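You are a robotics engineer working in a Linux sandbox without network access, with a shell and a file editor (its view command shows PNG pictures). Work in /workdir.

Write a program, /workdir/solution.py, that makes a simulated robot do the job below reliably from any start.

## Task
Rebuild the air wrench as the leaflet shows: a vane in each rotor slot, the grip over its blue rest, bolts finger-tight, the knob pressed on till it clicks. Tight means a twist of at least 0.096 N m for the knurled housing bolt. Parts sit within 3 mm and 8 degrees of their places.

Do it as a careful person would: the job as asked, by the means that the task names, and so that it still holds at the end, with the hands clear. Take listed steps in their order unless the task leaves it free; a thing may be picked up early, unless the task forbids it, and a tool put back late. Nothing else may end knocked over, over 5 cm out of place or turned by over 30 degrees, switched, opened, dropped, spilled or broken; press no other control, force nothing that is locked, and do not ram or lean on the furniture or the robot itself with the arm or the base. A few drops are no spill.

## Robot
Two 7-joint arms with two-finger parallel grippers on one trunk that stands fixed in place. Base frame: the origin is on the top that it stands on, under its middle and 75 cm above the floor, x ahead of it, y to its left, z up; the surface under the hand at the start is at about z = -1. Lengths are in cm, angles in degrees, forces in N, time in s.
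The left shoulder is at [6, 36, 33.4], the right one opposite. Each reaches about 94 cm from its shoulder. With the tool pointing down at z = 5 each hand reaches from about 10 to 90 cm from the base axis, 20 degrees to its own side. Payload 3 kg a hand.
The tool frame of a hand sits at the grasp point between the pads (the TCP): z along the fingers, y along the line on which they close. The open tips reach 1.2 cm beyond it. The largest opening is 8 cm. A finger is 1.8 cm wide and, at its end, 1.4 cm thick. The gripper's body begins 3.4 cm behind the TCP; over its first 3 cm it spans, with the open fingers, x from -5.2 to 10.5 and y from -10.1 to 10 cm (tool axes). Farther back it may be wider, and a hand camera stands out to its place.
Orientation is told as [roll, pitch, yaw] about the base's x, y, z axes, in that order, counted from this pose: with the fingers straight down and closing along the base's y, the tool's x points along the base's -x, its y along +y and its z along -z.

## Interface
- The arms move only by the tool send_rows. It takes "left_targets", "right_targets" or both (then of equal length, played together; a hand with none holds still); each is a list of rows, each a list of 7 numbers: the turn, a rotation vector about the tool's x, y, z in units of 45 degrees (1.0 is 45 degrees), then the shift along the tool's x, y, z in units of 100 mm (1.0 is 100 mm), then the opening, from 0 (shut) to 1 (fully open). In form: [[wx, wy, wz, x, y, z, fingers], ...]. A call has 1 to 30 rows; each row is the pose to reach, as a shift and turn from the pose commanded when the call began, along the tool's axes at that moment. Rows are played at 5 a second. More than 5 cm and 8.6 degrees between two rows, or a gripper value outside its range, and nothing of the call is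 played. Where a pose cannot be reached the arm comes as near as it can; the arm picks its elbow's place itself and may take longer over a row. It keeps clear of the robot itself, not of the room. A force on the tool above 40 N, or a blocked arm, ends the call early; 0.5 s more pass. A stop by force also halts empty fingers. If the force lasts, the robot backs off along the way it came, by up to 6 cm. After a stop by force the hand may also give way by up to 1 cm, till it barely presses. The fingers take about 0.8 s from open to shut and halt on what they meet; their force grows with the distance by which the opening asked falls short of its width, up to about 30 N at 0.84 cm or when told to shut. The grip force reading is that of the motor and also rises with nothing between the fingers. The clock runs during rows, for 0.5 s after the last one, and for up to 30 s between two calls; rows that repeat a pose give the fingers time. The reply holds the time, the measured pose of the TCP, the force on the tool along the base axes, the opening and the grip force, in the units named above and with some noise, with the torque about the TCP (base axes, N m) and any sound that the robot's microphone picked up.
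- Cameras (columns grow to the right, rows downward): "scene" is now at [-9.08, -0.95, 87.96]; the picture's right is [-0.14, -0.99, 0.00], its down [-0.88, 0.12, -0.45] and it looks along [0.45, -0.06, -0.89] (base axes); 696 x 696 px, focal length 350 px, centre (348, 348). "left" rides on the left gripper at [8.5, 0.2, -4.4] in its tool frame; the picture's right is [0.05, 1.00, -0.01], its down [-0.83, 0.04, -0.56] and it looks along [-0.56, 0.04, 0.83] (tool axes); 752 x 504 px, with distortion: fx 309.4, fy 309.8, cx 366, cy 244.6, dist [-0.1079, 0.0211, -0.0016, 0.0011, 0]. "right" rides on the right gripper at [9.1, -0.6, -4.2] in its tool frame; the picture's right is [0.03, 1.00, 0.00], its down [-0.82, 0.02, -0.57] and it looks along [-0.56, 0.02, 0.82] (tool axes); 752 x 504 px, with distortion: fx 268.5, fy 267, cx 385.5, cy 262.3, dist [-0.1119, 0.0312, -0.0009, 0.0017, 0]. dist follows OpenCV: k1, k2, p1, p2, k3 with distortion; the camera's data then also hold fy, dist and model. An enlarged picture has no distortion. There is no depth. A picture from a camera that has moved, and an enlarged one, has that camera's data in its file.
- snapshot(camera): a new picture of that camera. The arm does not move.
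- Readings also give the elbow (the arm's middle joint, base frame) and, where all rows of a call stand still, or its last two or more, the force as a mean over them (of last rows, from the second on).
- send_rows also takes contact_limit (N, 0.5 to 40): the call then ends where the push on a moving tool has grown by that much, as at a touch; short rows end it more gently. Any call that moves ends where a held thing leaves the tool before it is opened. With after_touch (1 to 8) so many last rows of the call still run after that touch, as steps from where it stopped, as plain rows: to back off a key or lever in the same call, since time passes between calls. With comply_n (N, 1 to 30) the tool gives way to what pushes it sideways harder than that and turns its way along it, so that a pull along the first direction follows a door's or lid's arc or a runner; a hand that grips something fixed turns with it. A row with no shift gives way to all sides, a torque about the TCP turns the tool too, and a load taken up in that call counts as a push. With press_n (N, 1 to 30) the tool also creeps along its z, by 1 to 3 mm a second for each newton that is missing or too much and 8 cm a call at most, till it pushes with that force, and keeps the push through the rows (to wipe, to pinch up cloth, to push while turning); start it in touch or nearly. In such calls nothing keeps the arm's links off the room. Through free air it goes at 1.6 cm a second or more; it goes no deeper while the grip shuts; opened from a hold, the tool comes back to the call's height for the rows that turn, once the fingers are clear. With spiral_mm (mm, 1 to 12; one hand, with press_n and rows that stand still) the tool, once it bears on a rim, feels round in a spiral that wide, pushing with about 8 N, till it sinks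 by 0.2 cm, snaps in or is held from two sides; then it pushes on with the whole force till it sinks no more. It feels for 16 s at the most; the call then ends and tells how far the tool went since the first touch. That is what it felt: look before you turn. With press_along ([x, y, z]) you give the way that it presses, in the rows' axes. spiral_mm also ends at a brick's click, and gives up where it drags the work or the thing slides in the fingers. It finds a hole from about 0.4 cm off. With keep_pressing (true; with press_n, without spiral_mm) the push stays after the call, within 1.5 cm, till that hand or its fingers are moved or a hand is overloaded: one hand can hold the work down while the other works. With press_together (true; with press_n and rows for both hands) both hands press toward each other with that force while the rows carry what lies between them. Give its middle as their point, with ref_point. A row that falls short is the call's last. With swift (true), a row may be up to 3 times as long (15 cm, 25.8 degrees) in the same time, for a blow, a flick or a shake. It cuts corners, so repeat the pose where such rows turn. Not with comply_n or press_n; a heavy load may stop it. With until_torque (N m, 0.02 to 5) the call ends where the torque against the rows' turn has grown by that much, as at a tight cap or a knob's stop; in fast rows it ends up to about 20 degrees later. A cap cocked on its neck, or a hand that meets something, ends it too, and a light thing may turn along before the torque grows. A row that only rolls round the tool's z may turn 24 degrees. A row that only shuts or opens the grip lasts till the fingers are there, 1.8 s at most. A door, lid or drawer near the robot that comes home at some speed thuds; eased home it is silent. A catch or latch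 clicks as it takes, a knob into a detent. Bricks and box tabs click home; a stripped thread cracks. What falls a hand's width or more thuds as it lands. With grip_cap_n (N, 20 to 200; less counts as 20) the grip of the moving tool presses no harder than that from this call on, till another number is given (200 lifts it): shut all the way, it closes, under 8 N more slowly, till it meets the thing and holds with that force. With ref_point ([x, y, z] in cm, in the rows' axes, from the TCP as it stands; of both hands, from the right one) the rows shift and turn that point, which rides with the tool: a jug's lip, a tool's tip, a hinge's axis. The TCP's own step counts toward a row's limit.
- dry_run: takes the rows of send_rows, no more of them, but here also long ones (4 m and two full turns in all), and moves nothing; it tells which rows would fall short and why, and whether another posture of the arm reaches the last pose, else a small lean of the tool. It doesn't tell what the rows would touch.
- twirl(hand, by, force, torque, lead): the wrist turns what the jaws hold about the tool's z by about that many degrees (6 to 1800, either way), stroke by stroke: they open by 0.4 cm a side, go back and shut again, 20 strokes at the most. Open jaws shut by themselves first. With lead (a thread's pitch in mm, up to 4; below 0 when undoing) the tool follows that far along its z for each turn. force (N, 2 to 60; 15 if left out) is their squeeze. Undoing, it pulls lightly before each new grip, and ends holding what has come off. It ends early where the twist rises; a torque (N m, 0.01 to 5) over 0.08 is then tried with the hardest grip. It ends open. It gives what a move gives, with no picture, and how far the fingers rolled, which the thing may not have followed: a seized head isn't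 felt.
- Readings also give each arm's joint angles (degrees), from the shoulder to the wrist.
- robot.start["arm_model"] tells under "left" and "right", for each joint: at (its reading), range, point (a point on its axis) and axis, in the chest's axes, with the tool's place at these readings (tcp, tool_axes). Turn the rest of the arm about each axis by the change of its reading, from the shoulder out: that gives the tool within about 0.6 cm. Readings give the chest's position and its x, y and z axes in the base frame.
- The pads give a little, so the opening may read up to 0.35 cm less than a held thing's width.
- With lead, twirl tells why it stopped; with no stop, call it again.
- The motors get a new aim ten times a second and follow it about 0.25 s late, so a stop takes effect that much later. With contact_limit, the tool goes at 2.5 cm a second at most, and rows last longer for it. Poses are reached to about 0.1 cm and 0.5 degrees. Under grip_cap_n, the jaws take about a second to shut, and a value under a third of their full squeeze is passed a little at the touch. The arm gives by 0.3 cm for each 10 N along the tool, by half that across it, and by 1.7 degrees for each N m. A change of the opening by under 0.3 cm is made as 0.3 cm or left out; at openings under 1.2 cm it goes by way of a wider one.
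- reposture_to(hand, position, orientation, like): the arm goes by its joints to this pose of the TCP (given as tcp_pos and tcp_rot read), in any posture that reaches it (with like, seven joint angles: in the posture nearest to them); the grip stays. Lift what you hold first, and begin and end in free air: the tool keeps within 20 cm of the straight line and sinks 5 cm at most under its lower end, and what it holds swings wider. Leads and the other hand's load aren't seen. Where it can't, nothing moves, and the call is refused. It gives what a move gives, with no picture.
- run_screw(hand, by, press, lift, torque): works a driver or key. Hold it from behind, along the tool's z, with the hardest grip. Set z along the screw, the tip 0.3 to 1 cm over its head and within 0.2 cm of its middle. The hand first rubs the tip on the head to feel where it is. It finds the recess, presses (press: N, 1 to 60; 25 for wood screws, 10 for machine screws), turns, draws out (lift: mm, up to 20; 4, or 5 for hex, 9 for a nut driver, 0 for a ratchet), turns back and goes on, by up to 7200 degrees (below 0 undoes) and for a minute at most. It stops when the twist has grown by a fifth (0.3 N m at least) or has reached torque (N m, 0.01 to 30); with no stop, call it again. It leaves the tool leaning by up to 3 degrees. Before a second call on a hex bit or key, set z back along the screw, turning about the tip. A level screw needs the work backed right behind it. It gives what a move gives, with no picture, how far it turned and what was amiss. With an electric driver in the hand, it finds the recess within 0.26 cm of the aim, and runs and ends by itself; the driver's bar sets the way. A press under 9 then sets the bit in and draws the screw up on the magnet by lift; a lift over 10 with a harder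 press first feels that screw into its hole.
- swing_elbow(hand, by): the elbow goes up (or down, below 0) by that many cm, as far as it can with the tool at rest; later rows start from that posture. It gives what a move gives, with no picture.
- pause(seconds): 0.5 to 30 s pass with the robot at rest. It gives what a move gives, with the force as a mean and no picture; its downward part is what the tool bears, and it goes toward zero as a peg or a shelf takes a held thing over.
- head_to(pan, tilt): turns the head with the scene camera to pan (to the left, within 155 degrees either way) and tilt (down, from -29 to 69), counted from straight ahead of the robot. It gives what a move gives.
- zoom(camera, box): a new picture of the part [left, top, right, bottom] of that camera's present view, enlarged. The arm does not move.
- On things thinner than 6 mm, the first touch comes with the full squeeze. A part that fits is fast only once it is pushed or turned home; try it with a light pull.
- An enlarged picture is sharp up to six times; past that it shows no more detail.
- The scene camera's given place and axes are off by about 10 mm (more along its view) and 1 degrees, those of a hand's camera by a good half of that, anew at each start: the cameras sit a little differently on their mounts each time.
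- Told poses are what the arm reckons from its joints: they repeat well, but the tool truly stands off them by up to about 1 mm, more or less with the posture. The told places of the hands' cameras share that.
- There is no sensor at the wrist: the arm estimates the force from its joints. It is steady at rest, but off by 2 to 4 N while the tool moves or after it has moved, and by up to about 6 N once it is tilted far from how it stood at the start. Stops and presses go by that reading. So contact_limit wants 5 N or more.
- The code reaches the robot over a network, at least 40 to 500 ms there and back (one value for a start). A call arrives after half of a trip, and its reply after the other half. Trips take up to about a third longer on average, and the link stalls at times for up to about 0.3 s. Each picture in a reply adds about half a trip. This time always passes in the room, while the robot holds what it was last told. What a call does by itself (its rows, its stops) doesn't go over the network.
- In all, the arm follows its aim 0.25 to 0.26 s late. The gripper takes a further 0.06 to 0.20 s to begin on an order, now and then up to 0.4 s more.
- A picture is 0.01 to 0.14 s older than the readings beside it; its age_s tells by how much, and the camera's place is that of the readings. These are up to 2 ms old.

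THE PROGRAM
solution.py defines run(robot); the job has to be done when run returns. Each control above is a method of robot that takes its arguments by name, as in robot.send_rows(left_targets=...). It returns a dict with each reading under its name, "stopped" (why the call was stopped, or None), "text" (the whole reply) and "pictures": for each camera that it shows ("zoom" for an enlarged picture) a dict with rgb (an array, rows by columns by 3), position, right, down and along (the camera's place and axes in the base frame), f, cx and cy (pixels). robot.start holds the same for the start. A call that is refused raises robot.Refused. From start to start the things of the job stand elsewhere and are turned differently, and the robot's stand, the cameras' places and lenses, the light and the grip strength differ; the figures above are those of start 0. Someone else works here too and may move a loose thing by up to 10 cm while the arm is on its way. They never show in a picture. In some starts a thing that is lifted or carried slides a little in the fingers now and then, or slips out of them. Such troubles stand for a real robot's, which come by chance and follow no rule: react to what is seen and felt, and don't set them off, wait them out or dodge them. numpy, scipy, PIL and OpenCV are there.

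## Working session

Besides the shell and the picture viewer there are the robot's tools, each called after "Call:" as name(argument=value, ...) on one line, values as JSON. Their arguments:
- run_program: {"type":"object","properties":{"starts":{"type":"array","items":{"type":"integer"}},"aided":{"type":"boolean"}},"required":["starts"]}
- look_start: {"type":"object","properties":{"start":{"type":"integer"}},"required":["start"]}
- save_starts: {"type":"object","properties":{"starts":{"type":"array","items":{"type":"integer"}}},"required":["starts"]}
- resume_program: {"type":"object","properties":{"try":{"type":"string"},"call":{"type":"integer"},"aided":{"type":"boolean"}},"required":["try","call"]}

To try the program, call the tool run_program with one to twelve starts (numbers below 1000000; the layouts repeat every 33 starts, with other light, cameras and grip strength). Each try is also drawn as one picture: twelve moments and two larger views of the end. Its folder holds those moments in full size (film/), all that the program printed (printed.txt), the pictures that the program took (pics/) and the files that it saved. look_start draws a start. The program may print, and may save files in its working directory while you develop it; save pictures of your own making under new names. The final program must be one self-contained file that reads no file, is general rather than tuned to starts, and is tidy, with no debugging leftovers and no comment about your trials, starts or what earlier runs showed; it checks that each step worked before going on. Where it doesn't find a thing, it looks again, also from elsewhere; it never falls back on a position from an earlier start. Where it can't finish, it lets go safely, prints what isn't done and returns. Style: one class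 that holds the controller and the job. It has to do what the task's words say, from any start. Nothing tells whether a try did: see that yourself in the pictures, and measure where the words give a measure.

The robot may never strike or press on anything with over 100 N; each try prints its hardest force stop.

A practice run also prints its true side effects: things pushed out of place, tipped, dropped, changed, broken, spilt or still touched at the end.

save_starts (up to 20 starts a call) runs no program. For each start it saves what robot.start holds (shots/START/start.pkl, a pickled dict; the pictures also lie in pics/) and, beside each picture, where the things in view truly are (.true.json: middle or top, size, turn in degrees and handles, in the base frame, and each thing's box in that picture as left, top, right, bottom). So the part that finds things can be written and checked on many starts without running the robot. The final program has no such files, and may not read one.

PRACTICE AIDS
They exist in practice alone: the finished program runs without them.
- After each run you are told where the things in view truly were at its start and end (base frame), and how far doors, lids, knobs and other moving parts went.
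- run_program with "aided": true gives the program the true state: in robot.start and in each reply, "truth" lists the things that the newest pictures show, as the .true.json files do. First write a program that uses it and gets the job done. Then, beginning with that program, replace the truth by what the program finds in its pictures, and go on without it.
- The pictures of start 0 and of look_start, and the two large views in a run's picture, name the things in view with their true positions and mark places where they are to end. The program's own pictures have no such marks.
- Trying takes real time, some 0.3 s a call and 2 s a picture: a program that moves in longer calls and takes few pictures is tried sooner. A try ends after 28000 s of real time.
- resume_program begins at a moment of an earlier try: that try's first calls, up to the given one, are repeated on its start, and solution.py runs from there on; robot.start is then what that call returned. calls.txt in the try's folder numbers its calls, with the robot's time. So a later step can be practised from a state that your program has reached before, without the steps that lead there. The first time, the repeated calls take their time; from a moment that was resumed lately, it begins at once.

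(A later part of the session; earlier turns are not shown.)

```bash
cd /workdir; cat src/d_robot.py
```

```text
# ---------------------------------------------------------------- the robot at work

ORDER = [BEARING, PIN, FRONT, ROTOR, CYLINDER, *[VANE] * 6, REAR, BEARING, HOUSING, COVER, *[BOLT] * 3, KNOB]
TOUCH = 7
GIVE, OUTWARD_GIVE = 0.04, 0.014
WIGGLES = 4, 4, 10, 17, 24
BOLT_LEAD, BOLT_TWIST = 0.8, 0.16
PARKING = 20, 20, -12, 20, 65, -12, 20


class Mechanic:
    def __init__(self, robot):
        self.robot = robot
        self.reading = robot.start
        self.head = Record(name='scene', lens=robot.start['pictures']['scene'], mount=Record(pose=np.eye(4)))
        self.hands = []
        for name, side in (('right', -1), ('left', 1)):
            hand = Record(name=name, side=side, shoulder=np.array([6, 36 * side, 33.4]), gap=8.0, load=None, post=None,
                          lens=robot.start['pictures'][name], mount=Record(pose=np.eye(4)))
            hand.aim = self.measured(hand)
            hand.bracket = inv(hand.aim) @ camera_pose(hand.lens)
            self.hands.append(hand)
        self.bench = -0.5
        self.leaflet = self.nose = self.wood = self.first_view = None
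        self.spare, self.placed, self.lost, self.tight = [], [], [], []
        self.holders, self.tried_ways, self.tried_posts = [], [], []
        self.clicked, self.parking = False, PARKING[0]

    # ------------------------------------------------------------ moving

    def other(self, hand):
        return self.hands[hand is self.hands[0]]

    def measured(self, hand):
        roll, pitch, yaw = self.reading[hand.name + '_tcp_rot']
        return pose(*self.reading[hand.name + '_tcp_pos'], yaw, pitch, roll)

    def rows(self, hand, poses):
        steps = inv(hand.aim) @ np.array(poses)
        turns = turn_of(steps)
        for before, turn in zip(turns, turns[1:]):
            if norm(turn - before) > 180:
                turn -= 360 * unit(turn)
        rows = np.c_[turns * TOOL_AXES / 45, steps[:, :3, 3] * TOOL_AXES / 10, [hand.gap / 8] * len(steps)]
        return {hand.name + '_targets': rows.tolist()}

    def send(self, hand, poses, **options):
        self.reading = self.robot.send_rows(**self.rows(hand, poses), **options)
        hand.aim = self.measured(hand) if self.reading['stopped'] else poses[-1]
        hand.post = None
        self.clicked |= any(sound in str(self.reading.get('heard')) for sound in ('snap', 'click'))

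    def move(self, hand, *goals, pace=4.0, gap=None, **options):
        """Goes through the goals in straight lines, `pace` cm a row. Tells whether it went unstopped."""
        hand.gap = hand.gap if gap is None else min(gap, 8.0)
        poses, at = [], hand.aim
        for goal in goals:
            step = inv(at) @ goal
            count = int(max(norm(step[:3, 3]) / pace, norm(turn_of(step)) / min(8, 4 * pace))) + 1
            poses += [between(at, goal, (k + 1) / count) for k in range(count)]
            at = goal
        poses.append(at)
        for chunk in np.array_split(poses, len(poses) // 21 + 1):
            self.send(hand, chunk, **options)
            now = self.measured(hand)
            lag = inv(hand.aim) @ now
            if self.reading['stopped'] or norm(lag[:3, 3]) > 0.8 or norm(turn_of(lag)) > 3:
                hand.aim = now
                return False
        hand.aim = between(hand.aim, now, 0.5 if norm(lag[:3, 3]) < 0.2 else 1)
        return True

    def steady(self, hand, goal, tip):
        """Brings the hand to the goal so that a point that it carries is exactly in place.

        The arm leaves out very small steps, so it is sent a little away and back.
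        """
        self.move(hand, goal, pace=1)
        for allowed in np.linspace(0.025, 0.06, 8):
            if miss(self.measured(hand), goal, tip) < allowed:
                break
            self.move(hand, pose(0.2, 0.2, 0.3) @ goal @ pose(yaw=0.8, pitch=0.8, roll=0.8), goal)

    def push(self, hand, goal, force, step=0.2, wiggles=(), beyond=0.0):
        """Feels its way down to the goal, or that far beyond it, with that force at most. Tells how far above the goal it ends.

        The arm is springy, so its lag tells the force. Under load it also gives outward, which the aim makes up for.
        Where it is held up, it goes round in a small circle at each of the loads in `wiggles`.
        """
        start, inward, circles = hand.aim, unit(hand.shoulder[:2] - goal[:2, 3]), 0
        depth, sunk, gone = start[2, 3] - goal[2, 3], 0.0, 0.0
        idle = self.reading[hand.name + '_ft_force'][2]
        while gone < depth + beyond - 0.06:
            load = max((sunk - gone) / GIVE - 1, self.reading[hand.name + '_ft_force'][2] - idle - 5, 0)
            if circles < len(wiggles) and load > wiggles[circles] and gone < depth - 0.2:
                aim, centre, radius = hand.aim, pose(*hand.aim[:3, 3]), 0.2 if circles else 0.12
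                circling = [centre @ pose(*polar(radius, 90 * k), yaw=1.5 * (-1) ** k) @ inv(centre) @ aim for k in range(9)]
                self.send(hand, [*np.repeat(circling, 2, 0), aim, aim])
                circles += 1
            elif load < force - 1:
                sunk += np.clip(min(depth + beyond - gone, (force - load) * GIVE + 0.1), 0.1, step if load < 8 else 0.15)
                aim = pose(*inward * load * OUTWARD_GIVE) @ between(start, goal, min(gone + step, depth) / depth)
                aim[2, 3] = start[2, 3] - sunk
                self.send(hand, [aim, aim])
            else:
                break
            gone = start[2, 3] - self.measured(hand)[2, 3]
            if self.reading['stopped']:
                return depth - gone
            if self.reading.get('heard'):
                break
        if sunk - gone > 0.12:
            self.send(hand, [between(start, goal, gone / depth)] * 2)
        return depth - gone

    def relief(self, without=(), coming=()):
        """The heights of all that stands on the bench, widened by each of the margins."""
        heights = np.full(MAP_SIZE, self.bench + (11 if self.wood is None else 0), np.float32)
        x, y = np.indices(MAP_SIZE) * MAP_CELL + MAP_CORNER[:, None, None]
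        from_arm = np.hypot(np.maximum(x - 6, 0), abs(y) - 36)
        heights[from_arm < 8] = 11
        heights[(x > 73) | (from_arm < 6.5) | ((x < 6) & (abs(y) < 5.5))] = WALL
        heights[(x < 16) & (abs(abs(y) - 36) < 10) & (heights < 0.2)] = 0.2
        if self.leaflet is not None:
            foot, other_foot = self.leaflet[:2]
            along = unit(other_foot - foot)
            side = (x - foot[0]) * along[0] + (y - foot[1]) * along[1]
            back = (x - foot[0]) * along[1] - (y - foot[1]) * along[0]
            under = (side > 0) & (side < norm(other_foot - foot)) & (back > 0)
            heights[under] = np.maximum(heights[under], self.bench + np.minimum(2.8 * back[under], 30))
        if self.wood is not None:
            stamp(heights, self.wood)
        for part in [self.nose, *self.spare, *self.placed, *coming]:
            if part is not None and all(part is not gone for gone in without):
                stamp(heights, skin(part))
        heights = cv2.morphologyEx(heights, cv2.MORPH_CLOSE, np.ones((3, 3)))
        return [grow(heights, margin / MAP_CELL) for margin in MARGINS]

    def routes(self, hand, start, goal, relief, load=None):
        """Lists of waypoints that go up, over or round all that is in the way, and down; the best first."""
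        ends = []
        for H in (start, goal):
            x, y = H[:2, 3] - hand.shoulder[:2]
            about = wrist_state(hand, H)[2] + (H is hand.aim) * hand.side * (self.reading[hand.name + '_joint angles'][6] + 45) / 2
            ends.append([np.hypot(x, y), np.degrees(np.arctan2(y, x)), about + wrap(yaw_of(H) - about),
                         *turn_of(H @ pose(yaw=-yaw_of(H)))])
        bulk = [finger_points(hand.gap), finger_points(2), PALM_POINTS]
        if load:
            bulk.append(apply(load.pose, load.part.kind.shape.skin))
        bulk, share = thinned(np.vstack(bulk), 1.1), np.linspace(0, 1, 41)
        things = np.where(relief[-1] < WALL, relief[-1], self.bench)
        radius, bearing = np.linspace(*ends, len(share)).T[:2]
        round_base = hand.shoulder[:2] + np.transpose(polar(radius, bearing))
        stride = 4 if norm(goal[:2, 3] - start[:2, 3]) + abs(ends[1][2] - ends[0][2]) / 5 > 40 else 8
        routes = []
        for turning in (share, 2 * share, 2 * share - 1, 3 * share - 1):
            arc = np.array([twist((0, 0, 0), lean) @ pose(yaw=yaw) for _, _, yaw, *lean
                            in ends[0] + np.outer(np.clip(turning, 0, 1), np.subtract(ends[1], ends[0]))])
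            for bulge in ((0, 0), (10, 0), (20, 0), (-10, 0), (0, -8 * hand.side), (0, 8 * hand.side)):
                arc[:, :2, 3], arc[:, 2, 3] = round_base + np.outer(np.sin(np.pi * share), bulge), 0
                walled = shortfall(relief[-1], arc, bulk) > WALL / 2
                needed = shortfall(things, arc, bulk) + (1.2 if load else 2.5)
                needed[[0, -1]] = np.maximum(needed[[0, -1]], (start[2, 3], goal[2, 3]))
                needed = maximum_filter1d(needed, 2 * stride - 1)
                arc[:, 2, 3] = np.minimum(np.maximum.accumulate(needed), np.maximum.accumulate(needed[::-1])[::-1])
                cost = (norm(np.diff(arc[:, :3, 3], axis=0), axis=1).sum() / 10 + arc[:, 2, 3].mean() / 5 + 3 * walled.sum()
                        + np.minimum(strain(hand, arc), 60).mean() + abs(turning - share).max() / 3)
                routes.append((cost, [*arc[::stride].copy(), goal]))
        return [waypoints for _, waypoints in sorted(routes, key=lambda route: route[0])]

    def in_reach(self, hand, poses):
        return 'every row is in reach' in self.robot.dry_run(**self.rows(hand, poses))['text']

    def travel(self, hand, goal, gap=None):
        """Takes a hand to a goal, if there is a way that the arm can follow. Tells whether it got there."""
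        load = hand.load
        for waypoints in self.routes(hand, hand.aim, goal, self.relief([load and load.part]), load)[:3]:
            if self.in_reach(hand, waypoints):
                return self.move(hand, waypoints[0], *waypoints[:-1], *waypoints[-2:], gap=gap, pace=3.5 if load else 4.5)
        return False

    def park(self, hand, unwind=False):
        """Takes a hand out of the way of the other one and of the scene camera. To unwind is to take an easy posture there."""
        goal = pose(*hand.shoulder[:2] + polar(47, self.parking * hand.side), 40, (self.parking - 20) * hand.side)
        if not ((hand.post == 'parked' and not unwind) or self.travel(hand, goal, gap=None if hand.load else 8)) or unwind:
            self.move(hand, raised(hand.aim, max(0, 30 - hand.aim[2, 3])))
            self.reading = self.robot.reposture_to(hand=hand.name, position=goal[:3, 3].tolist(), orientation=[0, 0, float(yaw_of(goal))],
                                                   like=[-self.parking, -10, 0, 120, 0, 65, -20])
            hand.aim = self.measured(hand)
        hand.post = 'parked'

    # ------------------------------------------------------------ looking

    def enlarged(self, camera, corners, longest_f=np.inf):
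        picture = self.robot.zoom(camera=camera.name, box=[int(c) for c in corners])['pictures']['zoom']
        scale = min(1.0, longest_f / picture['f'])
        rgb = cv2.resize(picture['rgb'], None, fx=scale, fy=scale, interpolation=cv2.INTER_AREA)
        centre = scale * picture['cx'] - 0.5, scale * picture['cy'] - 0.5
        return make_view(rgb, scale * picture['f'], centre, camera_pose(picture), camera.mount)

    def photo(self, hand, points):
        """An enlarged picture from a hand's camera that takes in the points."""
        lens = hand.lens
        q = apply(inv(self.measured(hand) @ hand.bracket @ hand.mount.pose), points)
        rays = np.clip(q[:, :2] / np.maximum(q[:, 2:], 0.5), -1.2, 1.2)
        r2 = (rays ** 2).sum(1, keepdims=True)
        k1, k2 = lens.get('dist', (0, 0))[:2]
        uv = lens['f'] * rays * (1 + k1 * r2 + k2 * r2 ** 2) + (lens['cx'], lens['cy'])
        full = np.array(lens['rgb'].shape[1::-1])
        uv = np.clip(uv, 0, full)
        size = full * np.clip(1.1 * (np.ptp(uv, axis=0) / full).max(), 1 / 6, 0.8)
        corner = np.clip((uv.min(0) + uv.max(0) - size) / 2, 0, full - size)
        return self.enlarged(hand, [*corner, *corner + size], 55 * q[:, 2].mean())

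    def overview(self):
        """A sharp picture of the whole bench from the scene camera."""
        for hand in self.hands:
            self.park(hand)
        lens = self.head.lens
        f, centre, size = lens['f'], np.array([lens['cx'], lens['cy']] * 2), len(lens['rgb'])
        return stitch([self.enlarged(self.head, np.clip(centre + f * np.array([u - 0.22, v - 0.22, u + 0.22, v + 0.22]), 0, size))
                       for v in (-0.13, 0.19) for u in (-0.57, -0.19, 0.19, 0.57)])

    def viewpoint(self, hand, point, yaw, slope, distance, tilt=None):
        """The pose from which a hand's camera looks down at a point, along that yaw and slope."""
        H = pose(yaw=yaw, pitch=slope - 56 if tilt is None else tilt)
        H[:3, 3] = point - distance * pose(yaw=yaw, pitch=slope)[:3, 0] - H[:3, :3] @ hand.bracket[:3, 3]
        return H

    def go_to_first(self, hand, poses):
        """Takes an empty hand to the first of the poses that is free and in reach."""
        relief = self.relief()
        return any(np.isfinite(strain(hand, H)) and hand_shortfalls(relief, H, 8)[-1] < 0 and self.travel(hand, H, gap=8)
                   for H in poses)

    def watch(self, hand):
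        """Posts a hand beside the wrench, to show from the side what the other one does."""
        if hand.post != 'watching':
            centre = apply(self.nose.pose, (0, 0, 5))
            posts = [self.viewpoint(hand, centre, -yaw * hand.side, 19, distance, tilt=-24)
                     for yaw in (110, 100, 120, 90, 130, 80) for distance in (42, 50, 58)]
            if not self.go_to_first(hand, posts):
                self.park(hand, unwind=True)
                self.go_to_first(hand, posts)
            hand.post = 'watching'

    def calibrate(self, hand):
        """Finds how a camera truly sits on its hand, by looking at the nose from several sides."""
        nose, views, sightings = self.nose, [], []
        easy_yaw = wrist_state(hand, nose.pose)[2]
        rim = np.vstack([ring(4.5, 0), ring(4.5, -1)])
        for yaw, slope, distance in ((0, 56, 30), (-100, 56, 19), (-55, 82, 22), (0, 36, 22), (55, 82, 27), (105, 56, 19),
                                     (70, 40, 26), (-30, 70, 19), (-70, 42, 26)):
            if len(views) == 6:
                break
            if not self.go_to_first(hand, [self.viewpoint(hand, nose.pose[:3, 3], easy_yaw + yaw + turn, slope, distance)
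                                           for turn in (0, 20, -20)]):
                continue
            around = apply(nose.pose, rim * (1.25 if views else 2.2))
            view = self.photo(hand, around)
            turns = [nose.pose @ pose(yaw=a) for a in (-3, 0, 3)]
            found = search([view], [patch(view, around)], NOSE, turns, 0.15, 2, play=1.5)
            if found:
                fit([view], found[:1], [loose(found[0], 1, 2)], 0.3)
            if found and found[0].support > 0.35:
                views.append(view)
                sightings.append(found[0].pose)
                nose.pose = pose(*np.mean(sightings, 0)[:3, 3], yaw_of(sightings[0]))
        if len(views) < 4:
            raise RuntimeError('the nose could not be seen well enough')
        pixels = [project(view, apply(T, rim)) for view, T in zip(views, sightings)]
        rough = nose.pose

        def misses(x):
            hand.mount.pose, nose.pose = twist(x[:3], x[3:6]), rough @ pose(*x[6:])
            return np.concatenate([project(view, apply(nose.pose, rim)) - uv for view, uv in zip(views, pixels)]).ravel()
        misses(least_squares(misses, np.zeros(10), loss='soft_l1', f_scale=2).x)
        fit(views, [nose], [loose(hand.mount, 0.5, 1), loose(nose, 0.5, (0, 0, 1)),
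                            *(loose(view.told, 0.02, 0.02) for view in views)], 0.15)
        self.bench = nose.pose[2, 3] - NOSE_HEIGHT

    def open_bench(self, view, level=0.0):
        """The part of a picture in which loose parts may lie, at that level over the bench."""
        mask = cv2.erode((view.rgb.max(2) > 0).astype(np.uint8), np.ones((9, 9))) > 0
        v, u = np.nonzero(mask)
        x, y, _ = on_plane(view, np.c_[u, v], self.bench).T
        mask[v, u] = (x < 75) & (abs(y) < 63) & ((x > 16.3) | (abs(abs(y) - 36) > 10.5)) & ((x > 9.8) | (abs(y) > 3.3)) & ((x > 5) | (abs(y) > 5.5))
        if self.leaflet is not None:
            mask &= ~patch(view, self.leaflet if view.mount is self.head.mount else self.leaflet_foot(view))
        for part in [self.nose, *self.placed, *self.spare] if self.nose else []:
            points = skin(part)
            mask &= ~outline(view, points[points[:, 2] > self.bench + level + 0.15] if part is self.nose else points)
        return mask

    def get_to_know_the_bench(self):
        self.reading = self.robot.head_to(pan=0, tilt=64)
        for hand in self.hands:
            self.move(hand, raised(hand.aim, max(0, 36 - hand.aim[2, 3])))
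        view = self.overview()
        self.leaflet = find_leaflet(view, self.bench)
        found = search([view], [self.open_bench(view)], NOSE, all_turns(NOSE, NOSE.rests, self.bench), 0.15, 9)
        if not found or found[0].score < 0.25:
            raise RuntimeError('the nose was not found')
        self.nose = found[0]
        in_picture = self.nose.pose
        for hand in self.hands:
            self.calibrate(hand)
            self.park(hand)
        eye = view.told.pose
        self.head.mount.pose = inv(eye) @ pose(*self.nose.pose[:3, 3], yaw_of(self.nose.pose) - yaw_of(in_picture)) \
            @ pose(*-in_picture[:3, 3]) @ eye
        fit([view], [self.nose, make_part(BASE_PLATES, np.eye(4))], [loose(self.head.mount, 1.5, 1.5)], 1.5)
        self.leaflet = find_leaflet(view, self.bench)
        self.first_view = view
        self.take_stock(view)
        self.find_holders(view)

    def missing(self):
        wanted = ORDER[len(self.placed):]
        for part in self.spare:
            wanted.remove(part.kind)
        return wanted

    def take_stock(self, view):
        """Finds from above the bigger parts that are still to go in. Returns the spots of those that are doubtful."""
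        known = [part for part in self.spare if part.kind not in THIN]
        self.spare = [part for part in self.spare if part.kind in THIN]
        found = find_parts([view], [self.open_bench(view)], [k for k in self.missing() if k not in THIN], self.bench)
        self.spare += [part for part in found if part.score > 0.42]
        for part in known:
            if part.kind in self.missing() and all(norm(middle(part) - middle(other)) > 2.5 for other in self.spare):
                self.spare.append(part)
        return [middle(part) for part in found if part.score <= 0.42 and part.kind in self.missing()]

    def find_holders(self, view):
        """Finds the wooden holders beside the wrench, and from near by the thin parts that stand in them."""
        self.wood = find_wood(view, self.open_bench(view), self.bench)
        tops = self.wood[self.wood[:, 2] > self.bench + 2.5][::10]
        x, y, _ = apply(inv(self.nose.pose), tops).T
        for holder, kinds, room in (((x < 6) & (y < -6), [VANE], lattice((-3.5, 3.5), (-1.5, 1.5), (2.5, 5.5))),
                                    ((x > 12) & (y < -6), [BOLT, PIN], lattice((-2, 7), (-3, 3), (3, 10.5)))):
            if holder.any():
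                frame = pose(*np.median(tops[holder], 0)[:2], self.bench, yaw_of(self.nose.pose))
                self.holders.append(([apply(frame, room + (along, 0, 0)) for along in (-7, 0, 7)], kinds, yaw_of(frame)))
                self.scan(*self.holders[-1])

    def scan(self, rooms, kinds, holder_yaw=None):
        """Looks for missing parts from two new sides with the hands' cameras. Each room is a set of corner points."""
        spot = np.mean(rooms, (0, 1))
        posts = [(hand, self.viewpoint(hand, spot, yaw, slope, 25))
                 for hand in self.hands for yaw in range(10, 360, 20) for slope in (56, 42)]
        posts.sort(key=lambda post: strain(*post) + self.trespass(*post) + 2 * sum(alike(post[1], H) for H in self.tried_posts))
        views, yaws = [], []
        for hand, H in posts:
            if len(views) < 2 and all(50 < abs(wrap(yaw_of(H) - yaw)) < 130 for yaw in yaws) and np.isfinite(strain(hand, H)):
                self.park(self.other(hand))
                if self.go_to_first(hand, [H]):
                    views.append(stitch([self.photo(hand, room) for room in rooms], 1200 if len(rooms) > 1 else 800))
                    yaws.append(yaw_of(H))
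                    self.tried_posts.append(H)
        for level in (0, PLATE_HEIGHT)[:1 + (holder_yaw is None)] if views else ():
            masks = [self.open_bench(view, level) & (outline(view, skin(self.nose)) | (level == 0)) for view in views]
            self.spare += find_parts(views, masks, [k for k in self.missing() if k in kinds], self.bench + level, holder_yaw)

    def look_for(self, *kinds):
        """Searches for missing parts: from above, where things have changed, where they were, behind the arms, then all over."""
        view = self.overview()
        spots = self.take_stock(view)
        last = [middle(part) for part in self.lost if part.kind in kinds][-1:]
        if last:
            spots += odd_spots(view, self.open_bench(view, PLATE_HEIGHT), self.bench, self.first_view)[:2] + last
        spots += [(x, y * side) for x, y in ((21, 42), (10, 52)) for side in (-1, 1)]
        spots += odd_spots(view, self.open_bench(view) & ~outline(view, self.wood, 1.2), self.bench)
        spots += sorted(lattice(np.arange(8, 66, 11), np.arange(-55, 56, 11), 0), key=lambda spot: norm(spot - [*last, (35, 0, 0)][0]))
        room = lattice((-7, 7), (-7, 7), (self.bench, self.bench + 3))
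        for place in [h for h in self.holders if any(k in h[1] for k in kinds)] + [([room + (*s[:2], 0)], kinds) for s in spots]:
            if not any(kind in kinds for kind in self.missing()):
                return
            self.scan(*place)
        raise RuntimeError(f'a {self.missing()[0].name} cannot be found')

    def trespass(self, hand, H):
        """Grows as a hand goes past the wrench into the other arm's room."""
        return np.maximum((self.nose.pose[1, 3] - H[..., 1, 3]) * hand.side, 0) / 20
```

```bash
cd /workdir; sed -n 1,260p src/e_job.py
```

```text
    # ------------------------------------------------------------ planning

    def way_in(self, kind):
        """The poses through which the next part has to come down: from where it meets its first guide to its seat."""
        there = {part.kind.name: part.pose for part in self.placed}
        count = sum(part.kind is kind for part in self.placed)
        nose = self.nose.pose

        def over(T, point, height, yaw=0):
            return pose(*apply(T, point)[:2], nose[2, 3] + height, yaw_of(T) + yaw)

        def keyed(axis, height, to_pin):
            """Turned so that its hole meets the pin, and drawn by that share from the axis toward it."""
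            x, y, _ = apply(there['pin'], (0, 0, height + 1.1)) - axis
            return pose(*axis[:2], nose[2, 3] + height, np.degrees(np.arctan2(y, x))) @ pose(to_pin * (np.hypot(x, y) - PIN_AT[0]))

        if kind is FRONT:
            return [keyed(nose[:3, 3], height, to_pin) for height, to_pin in ((5.5, 1), (0.5, 0), (-0.3, 0))]
        if kind is CYLINDER:
            axis = apply(there['rotor'], (0, 0, 6.45)) + 0.05 * nose[:3, 0]
            return [keyed(axis, 5.5, 1), keyed(axis, 4.85, 0), keyed(nose[:3, 3], 0.5, 0)]
        if kind is REAR:
            axis = apply(there['rotor'], (0, 0, 7.5))
            return [keyed(axis, 6.45, 0), keyed(axis, 5.6, 0.5), keyed(axis, 4.9, 0.3)]
        if kind is VANE:
            slot = there['rotor'] @ pose(yaw=60 * count)
            out = (0.862 + 2.27 + apply(inv(slot) @ there['cylinder'], (-0.22, 0, 4.4))[0]) / 2
            return [over(slot, (out, 0, 6.45), 4.9), over(slot, (out, 0, 4.3), 0.5)]
        if kind is HOUSING:
            return [pose(*there['rear plate'][:2, 3], nose[2, 3] + z, yaw_of(nose)) for z in (5.8, 4.5)] + [raised(nose, 0.8), nose]
        if kind is BOLT:
            return [over(T, (*BOLTS_AT[count], 0), z) for T, z in ((there['cover'], 7.2), (nose, 1), (nose, -0.3))]
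        T, point, heights, yaw = {
            'pin': (nose, (*PIN_AT, 0), (-0.3, -1.1), 0),
            'bearing': (there.get('rear plate', nose), (0, 0, 0), (6.5, 5.7) if count else (-0.3, -1.1), 0),
            'rotor': (nose, (0, 0, 0), (3.4, -1.6), 30),
            'cover': (there.get('housing'), (0, 0, 6.6), (6.7, 6.6), 0),
            'knob': (there.get('cover'), (0, 0, 2.6), (9.2, 8.2), 0)}[kind.name]
        return [over(T, point, height, yaw) for height in heights]

    def awkwardness(self, poses, relief, gap, drop):
        """What each pose of a hand costs, for each arm, and by how much it has to stay higher."""
        costs = np.array([np.max([strain(hand, raised(poses, z)) for z in (0, 7, 14)], 0) + self.trespass(hand, poses)
                          for hand in self.hands])
        costs[:, (lean_of(poses) > 57) | (abs(poses[:, 2, 1]) > 0.3)] = np.inf
        lifts = np.zeros(len(poses))
        for k in np.array_split(np.flatnonzero(np.isfinite(costs).any(0)), 8):
            tight, near, wide = np.maximum(hand_shortfalls(relief, poses[k], gap), 0)
            lifts[k] = tight
            costs[:, k] += (np.where(tight > drop, np.inf, 3 * tight / (drop + 0.1))
                            + 2.5 * np.minimum(3 * (near - tight), 1) + 0.8 * np.minimum(3 * (wide - tight), 1))
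        return costs, lifts

    def options(self, part, goal, relief):
        """Ways to take a part from where it is to its seat or to a place on the bench, the easiest first."""
        kind, options = part.kind, []
        if norm(goal[:2, 3] - self.nose.pose[:2, 3]) < 5:
            drop, period = kind.drop, kind.period or 10
        else:
            drop, period = 0.1, 360 if kind is HOUSING or lean_of(goal) > 45 else 20
        spins = np.array([pose(yaw=a) for a in range(0, 360, period)])
        outward = goal[:2, 3] - self.nose.pose[:2, 3]
        ways = holds(part)
        for g in kind.grips:
            G = np.array([way.pose for way in ways if way.grip is g])
            pick_costs = self.awkwardness(part.pose @ G, relief, g.opening, 0)[0] + g.cost
            if kind in (FRONT, REAR, CYLINDER):
                pick_costs += 0.6 * (1 + G[:, 0, 0])
            usable = np.isfinite(pick_costs).any(0)
            if not usable.any():
                continue
            G, pick_costs = G[usable], pick_costs[:, usable]
            puts, index = np.unique((goal @ spins @ G[:, None]).reshape(-1, 16).round(4) + 0, axis=0, return_inverse=True)
            puts, index = puts.reshape(-1, 4, 4), index.reshape(len(G), -1)
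            put_costs, lifts = self.awkwardness(puts, relief, g.opening, drop)
            if 1 < norm(outward) < 4:
                put_costs += 0.4 * (1 + puts[:, :2, 0] @ unit(outward))
            costs = pick_costs[:, :, None] + put_costs[:, index]
            options += [Record(cost=costs[h, i, s], hand=self.hands[h], grip=g, hold=G[i], spin=spins[s],
                               pick=part.pose @ G[i], put=puts[index[i, s]], lift=lifts[index[i, s]])
                        for h, i, s in np.argwhere(np.isfinite(costs))]
        return sorted(options, key=lambda option: option.cost)

    def plan(self, part, path):
        """The easiest of those ways that the arm can truly follow."""
        relief = self.relief([part])
        options = self.options(part, path[-1], relief)
        options.sort(key=lambda o: o.cost + 2 * sum(o.hand is way.hand and alike(o.pick, way.pick) for way in self.tried_ways))
        entry = path[0][2, 3] - path[-1][2, 3]
        for _ in range(40):
            if not options:
                break
            way = options[0]
            hand, other = way.hand, self.other(way.hand)
            if other.post != 'parked':
                if self.trespass(hand, way.pick) > 0.2 or norm(way.pick[:2, 3] - other.shoulder[:2]) < 30:
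                    self.park(other)
                else:
                    self.watch(other)
            there = [*self.routes(hand, hand.aim, standoff(way.pick), relief)[0], way.pick]
            put = raised(way.put, way.lift)
            onward = [*self.routes(hand, way.pick, raised(put, entry + 2), relief, Record(part=part, pose=inv(way.hold)))[0], put]
            end = 'pick' if not self.in_reach(hand, there) else 'put' if not self.in_reach(hand, there + onward) else None
            if end is None:
                return way
            options = [o for o in options if o.hand is not hand or not alike(getattr(o, end), getattr(way, end))]
        return None

    # ------------------------------------------------------------ handling

    def hand_parts(self, hand):
        H, gap = self.measured(hand), self.reading[hand.name + '_finger_gap']
        return [make_part(PALM, H), *(make_part(FINGER, H @ pose(yaw=a) @ pose(y=gap / 2)) for a in (0, 180))]

    def look_closely(self, way, part):
        """Measures a part on the bench from two sides, and ends over it. Tells whether it is there."""
        hand, kind, over = way.hand, part.kind, standoff(way.pick)
        around, spot = surroundings(part), apply(part.pose, way.grip.at)
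        aside = [self.viewpoint(hand, spot, yaw_of(over) + a, 54, distance) for distance in (15, 22) for a in (45, -45, 0)]
        aside.sort(key=lambda H: strain(hand, H) + H[2, 3] / 2 + 9 * alike(H, over))
        views = [self.photo(hand, around)] if self.go_to_first(hand, aside) else []
        if not self.travel(hand, over, gap=way.grip.opening + 0.6):
            raise LookupError(f'the arm did not get to the {kind.name}')
        views.append(self.photo(hand, around))
        poses = [part.pose @ pose(yaw=a) for a in ((-8, 0, 8) if kind.period else (0,))]
        if lean_of(part.pose) > 45 and kind in (ROTOR, KNOB):
            poses += [T @ pose(z=kind.height, pitch=180) for T in poses]
        found = search(views, [patch(view, around) for view in views], kind, poses, 0.08, 4, part.buried, 0.3)
        found = [p for p in found if p.support > 0.25 and p.supports.min() > 0.15 and norm(middle(p) - middle(part)) < 1.6]
        if found:
            part.pose, part.support = found[0].pose, found[0].support
        return bool(found)

    def still_there(self, hand, part):
        seen = Record(**vars(part))
        fit([self.photo(hand, surroundings(part))], [seen], [loose(seen, (0.2, 0.2, 0), 0, pose(*middle(part)))], 0.3,
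            self.hand_parts(hand))
        return seen.support > 0.2 and norm(middle(seen) - middle(part)) < 0.3

    def lose(self, part, what):
        self.spare = [p for p in self.spare if p is not part]
        self.lost.append(part)
        raise LookupError(f'the {part.kind.name} {what}')

    def pick_up(self, part, path):
        """Takes a part in a way that can end on the path. Returns the way, or None if there is none."""
        for _ in range(3):
            way = self.plan(part, path)
            if way is None:
                return None
            hand, g = way.hand, way.grip
            self.tried_ways.append(way)
            if not self.look_closely(way, part):
                self.lose(part, 'is not where it was')
            grasp = part.pose @ way.hold
            change = inv(way.pick) @ grasp
            relief = self.relief([part])
            shortfall = max(hand_shortfalls(relief, grasp, g.opening)[0], 0)
            if norm(change[:3, 3]) < 0.8 and norm(turn_of(change)) < 8 and shortfall < 0.25:
                break
            self.tried_ways.pop()
        else:
            raise LookupError(f'the {part.kind.name} cannot be made out')
        roomy = hand_shortfalls(relief, grasp, g.opening + 0.6)[1] < shortfall + 0.05
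        self.move(hand, raised(grasp, 2.5), gap=g.opening + 0.6 * roomy, pace=2)
        if not self.still_there(hand, part):
            self.lose(part, 'has been moved')
        if not self.move(hand, grasp, pace=0.5, contact_limit=TOUCH) and hand.aim[2, 3] > grasp[2, 3] + 0.15:
            self.lose(part, 'was touched on the way down')
        if part.kind.height < 1 or part.kind is ROTOR:
            self.steady(hand, grasp, grasp[:3, 3])
        self.move(hand, hand.aim, gap=0)
        hand.load = Record(part=part, pose=squared(inv(self.measured(hand)) @ part.pose, g), grip=g, home=part.pose)
        self.check_grip(hand)
        self.move(hand, raised(hand.aim, 1), raised(hand.aim, 4), pace=1)
        self.check_grip(hand)
        return way

    def holding(self, hand):
        gap, width = self.reading[hand.name + '_finger_gap'], hand.load.grip.width
        return max(0.1, width - 0.5) < gap < width + 0.3

    def check_grip(self, hand):
        if not self.holding(hand):
            part = hand.load.part
            self.let_go(hand)
            self.lose(part, 'is not in the fingers')

    def landmarks(self):
        """What can still be seen of the wrench."""
        names = [part.kind.name for part in self.placed]
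        first = names.index('housing') if 'housing' in names else 0
        hidden = [VANE, PIN] if 'rear plate' in names else []
        return [self.nose] + [part for k, part in enumerate(self.placed)
                              if k >= first and part.kind not in hidden and (k or 'front plate' not in names)]

    def look_at_work(self, hand, part):
        """Pictures of a part at the wrench from both hands, each trued on the wrench itself."""
        marks = self.landmarks()
        hiders = [*marks, part, *self.hand_parts(hand)]
        points = np.vstack([apply(p.pose, p.kind.shape.edges[::5, :3]) for p in (*marks, part)])
        views = [self.photo(h, points) for h in (hand, self.other(hand))]
        H = views[0].told.pose @ inv(hand.bracket)
        fit(views, marks, [*(loose(view.told, 0.08, 0.05) for view in views),
                           *(loose(p, (0.02, 0.02, 0), (0.3, 0.3, 1) if p.kind in (*THIN, ROTOR) else (0, 0, 0.3)) for p in marks[1:])], 0.25, hiders)
        return views, hiders, H

    def measure_load(self, hand, afresh=False):
        """Finds how the part lies in the hand, and tells whether it has stayed as it was."""
        self.check_grip(hand)
        load, part = hand.load, hand.load.part
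        part.pose, part.buried = self.measured(hand) @ load.pose, -np.inf
        views, hiders, H = self.look_at_work(hand, part)
        part.pose, pinch = H @ load.pose, H @ pose(*apply(load.pose, load.grip.at))
        starts = [pinch @ pose(x, 0, z, pitch=turn) @ inv(pinch) @ part.pose for x, z, turn in SLIDES]
        free = loose(part, (0.3, 0.1, 0.3), (1, 4, 0) if part.kind is VANE else (2, 4, 2), pinch)
        fit(views, [part], [loose(part, 0.012, 0.1, pinch)], 0.1, hiders)
        unmoved, support = part.pose, part.support
        best_fit(views, part, starts, free, hiders)
        corners = part.kind.shape.edges[:, :3] * (part.kind.period > 0, part.kind.period > 0, 1)
        slid = part.support > support + 0.06 and norm(apply(unmoved, corners) - apply(part.pose, corners), axis=1).max() > 0.15
        if not slid and not afresh:
            part.pose, part.support = unmoved, support
        load.pose = inv(H) @ part.pose
        return not slid

    def show(self, hand, H):
        """Brings a part over the wrench and measures it. A thin one is turned so that the cameras see it from two sides."""
        pivot = pose(*(H @ hand.load.pose)[:3, 3])
        poses = [pivot @ pose(yaw=a) @ inv(pivot) @ H for a in ((0, 25, -25, 50, -50) if hand.load.part.kind in THIN else (0,))]
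        poses.sort(key=lambda T: strain(hand, T) + 8 * (T[:2, 0] @ polar(1, 110 * hand.side)) ** 4 + norm(T - H) / 2)
        if not any(self.travel(hand, T) for T in poses):
            raise LookupError(f'the arm did not get to the wrench with the {hand.load.part.kind.name}')
        self.watch(self.other(hand))
        self.measure_load(hand, afresh=True)

    def insert(self, way):
        """Lines the part up over its guide, lowers it by touch and lets it go."""
        hand, kind = way.hand, way.hand.load.part.kind
        lift, force = way.lift + 0.3 * (kind is VANE), 25 if kind is PIN else 10 if kind in (HOUSING, KNOB) else 6

        def hand_at(stage, height=0.0):
            return raised(self.way_in(kind)[stage], height) @ way.spin @ inv(hand.load.pose)

        def level(goal):
            return raised(hand.aim, goal[2, 3] - hand.aim[2, 3])

        def line_up(offset):
            for allowed in (0.04, 0.06, 0.09):
                tip = apply(self.way_in(kind)[0], (*PIN_AT, 0) if kind in (FRONT, CYLINDER) else (0, 0, 0))
                self.steady(hand, offset @ hand_at(0, 0.4), tip)
                if not self.measure_load(hand):
                    return False
                if miss(self.measured(hand), offset @ hand_at(0, 0.4), tip) < allowed:
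                    break
            return True

        def lower():
            end = hand_at(-1, lift)
```

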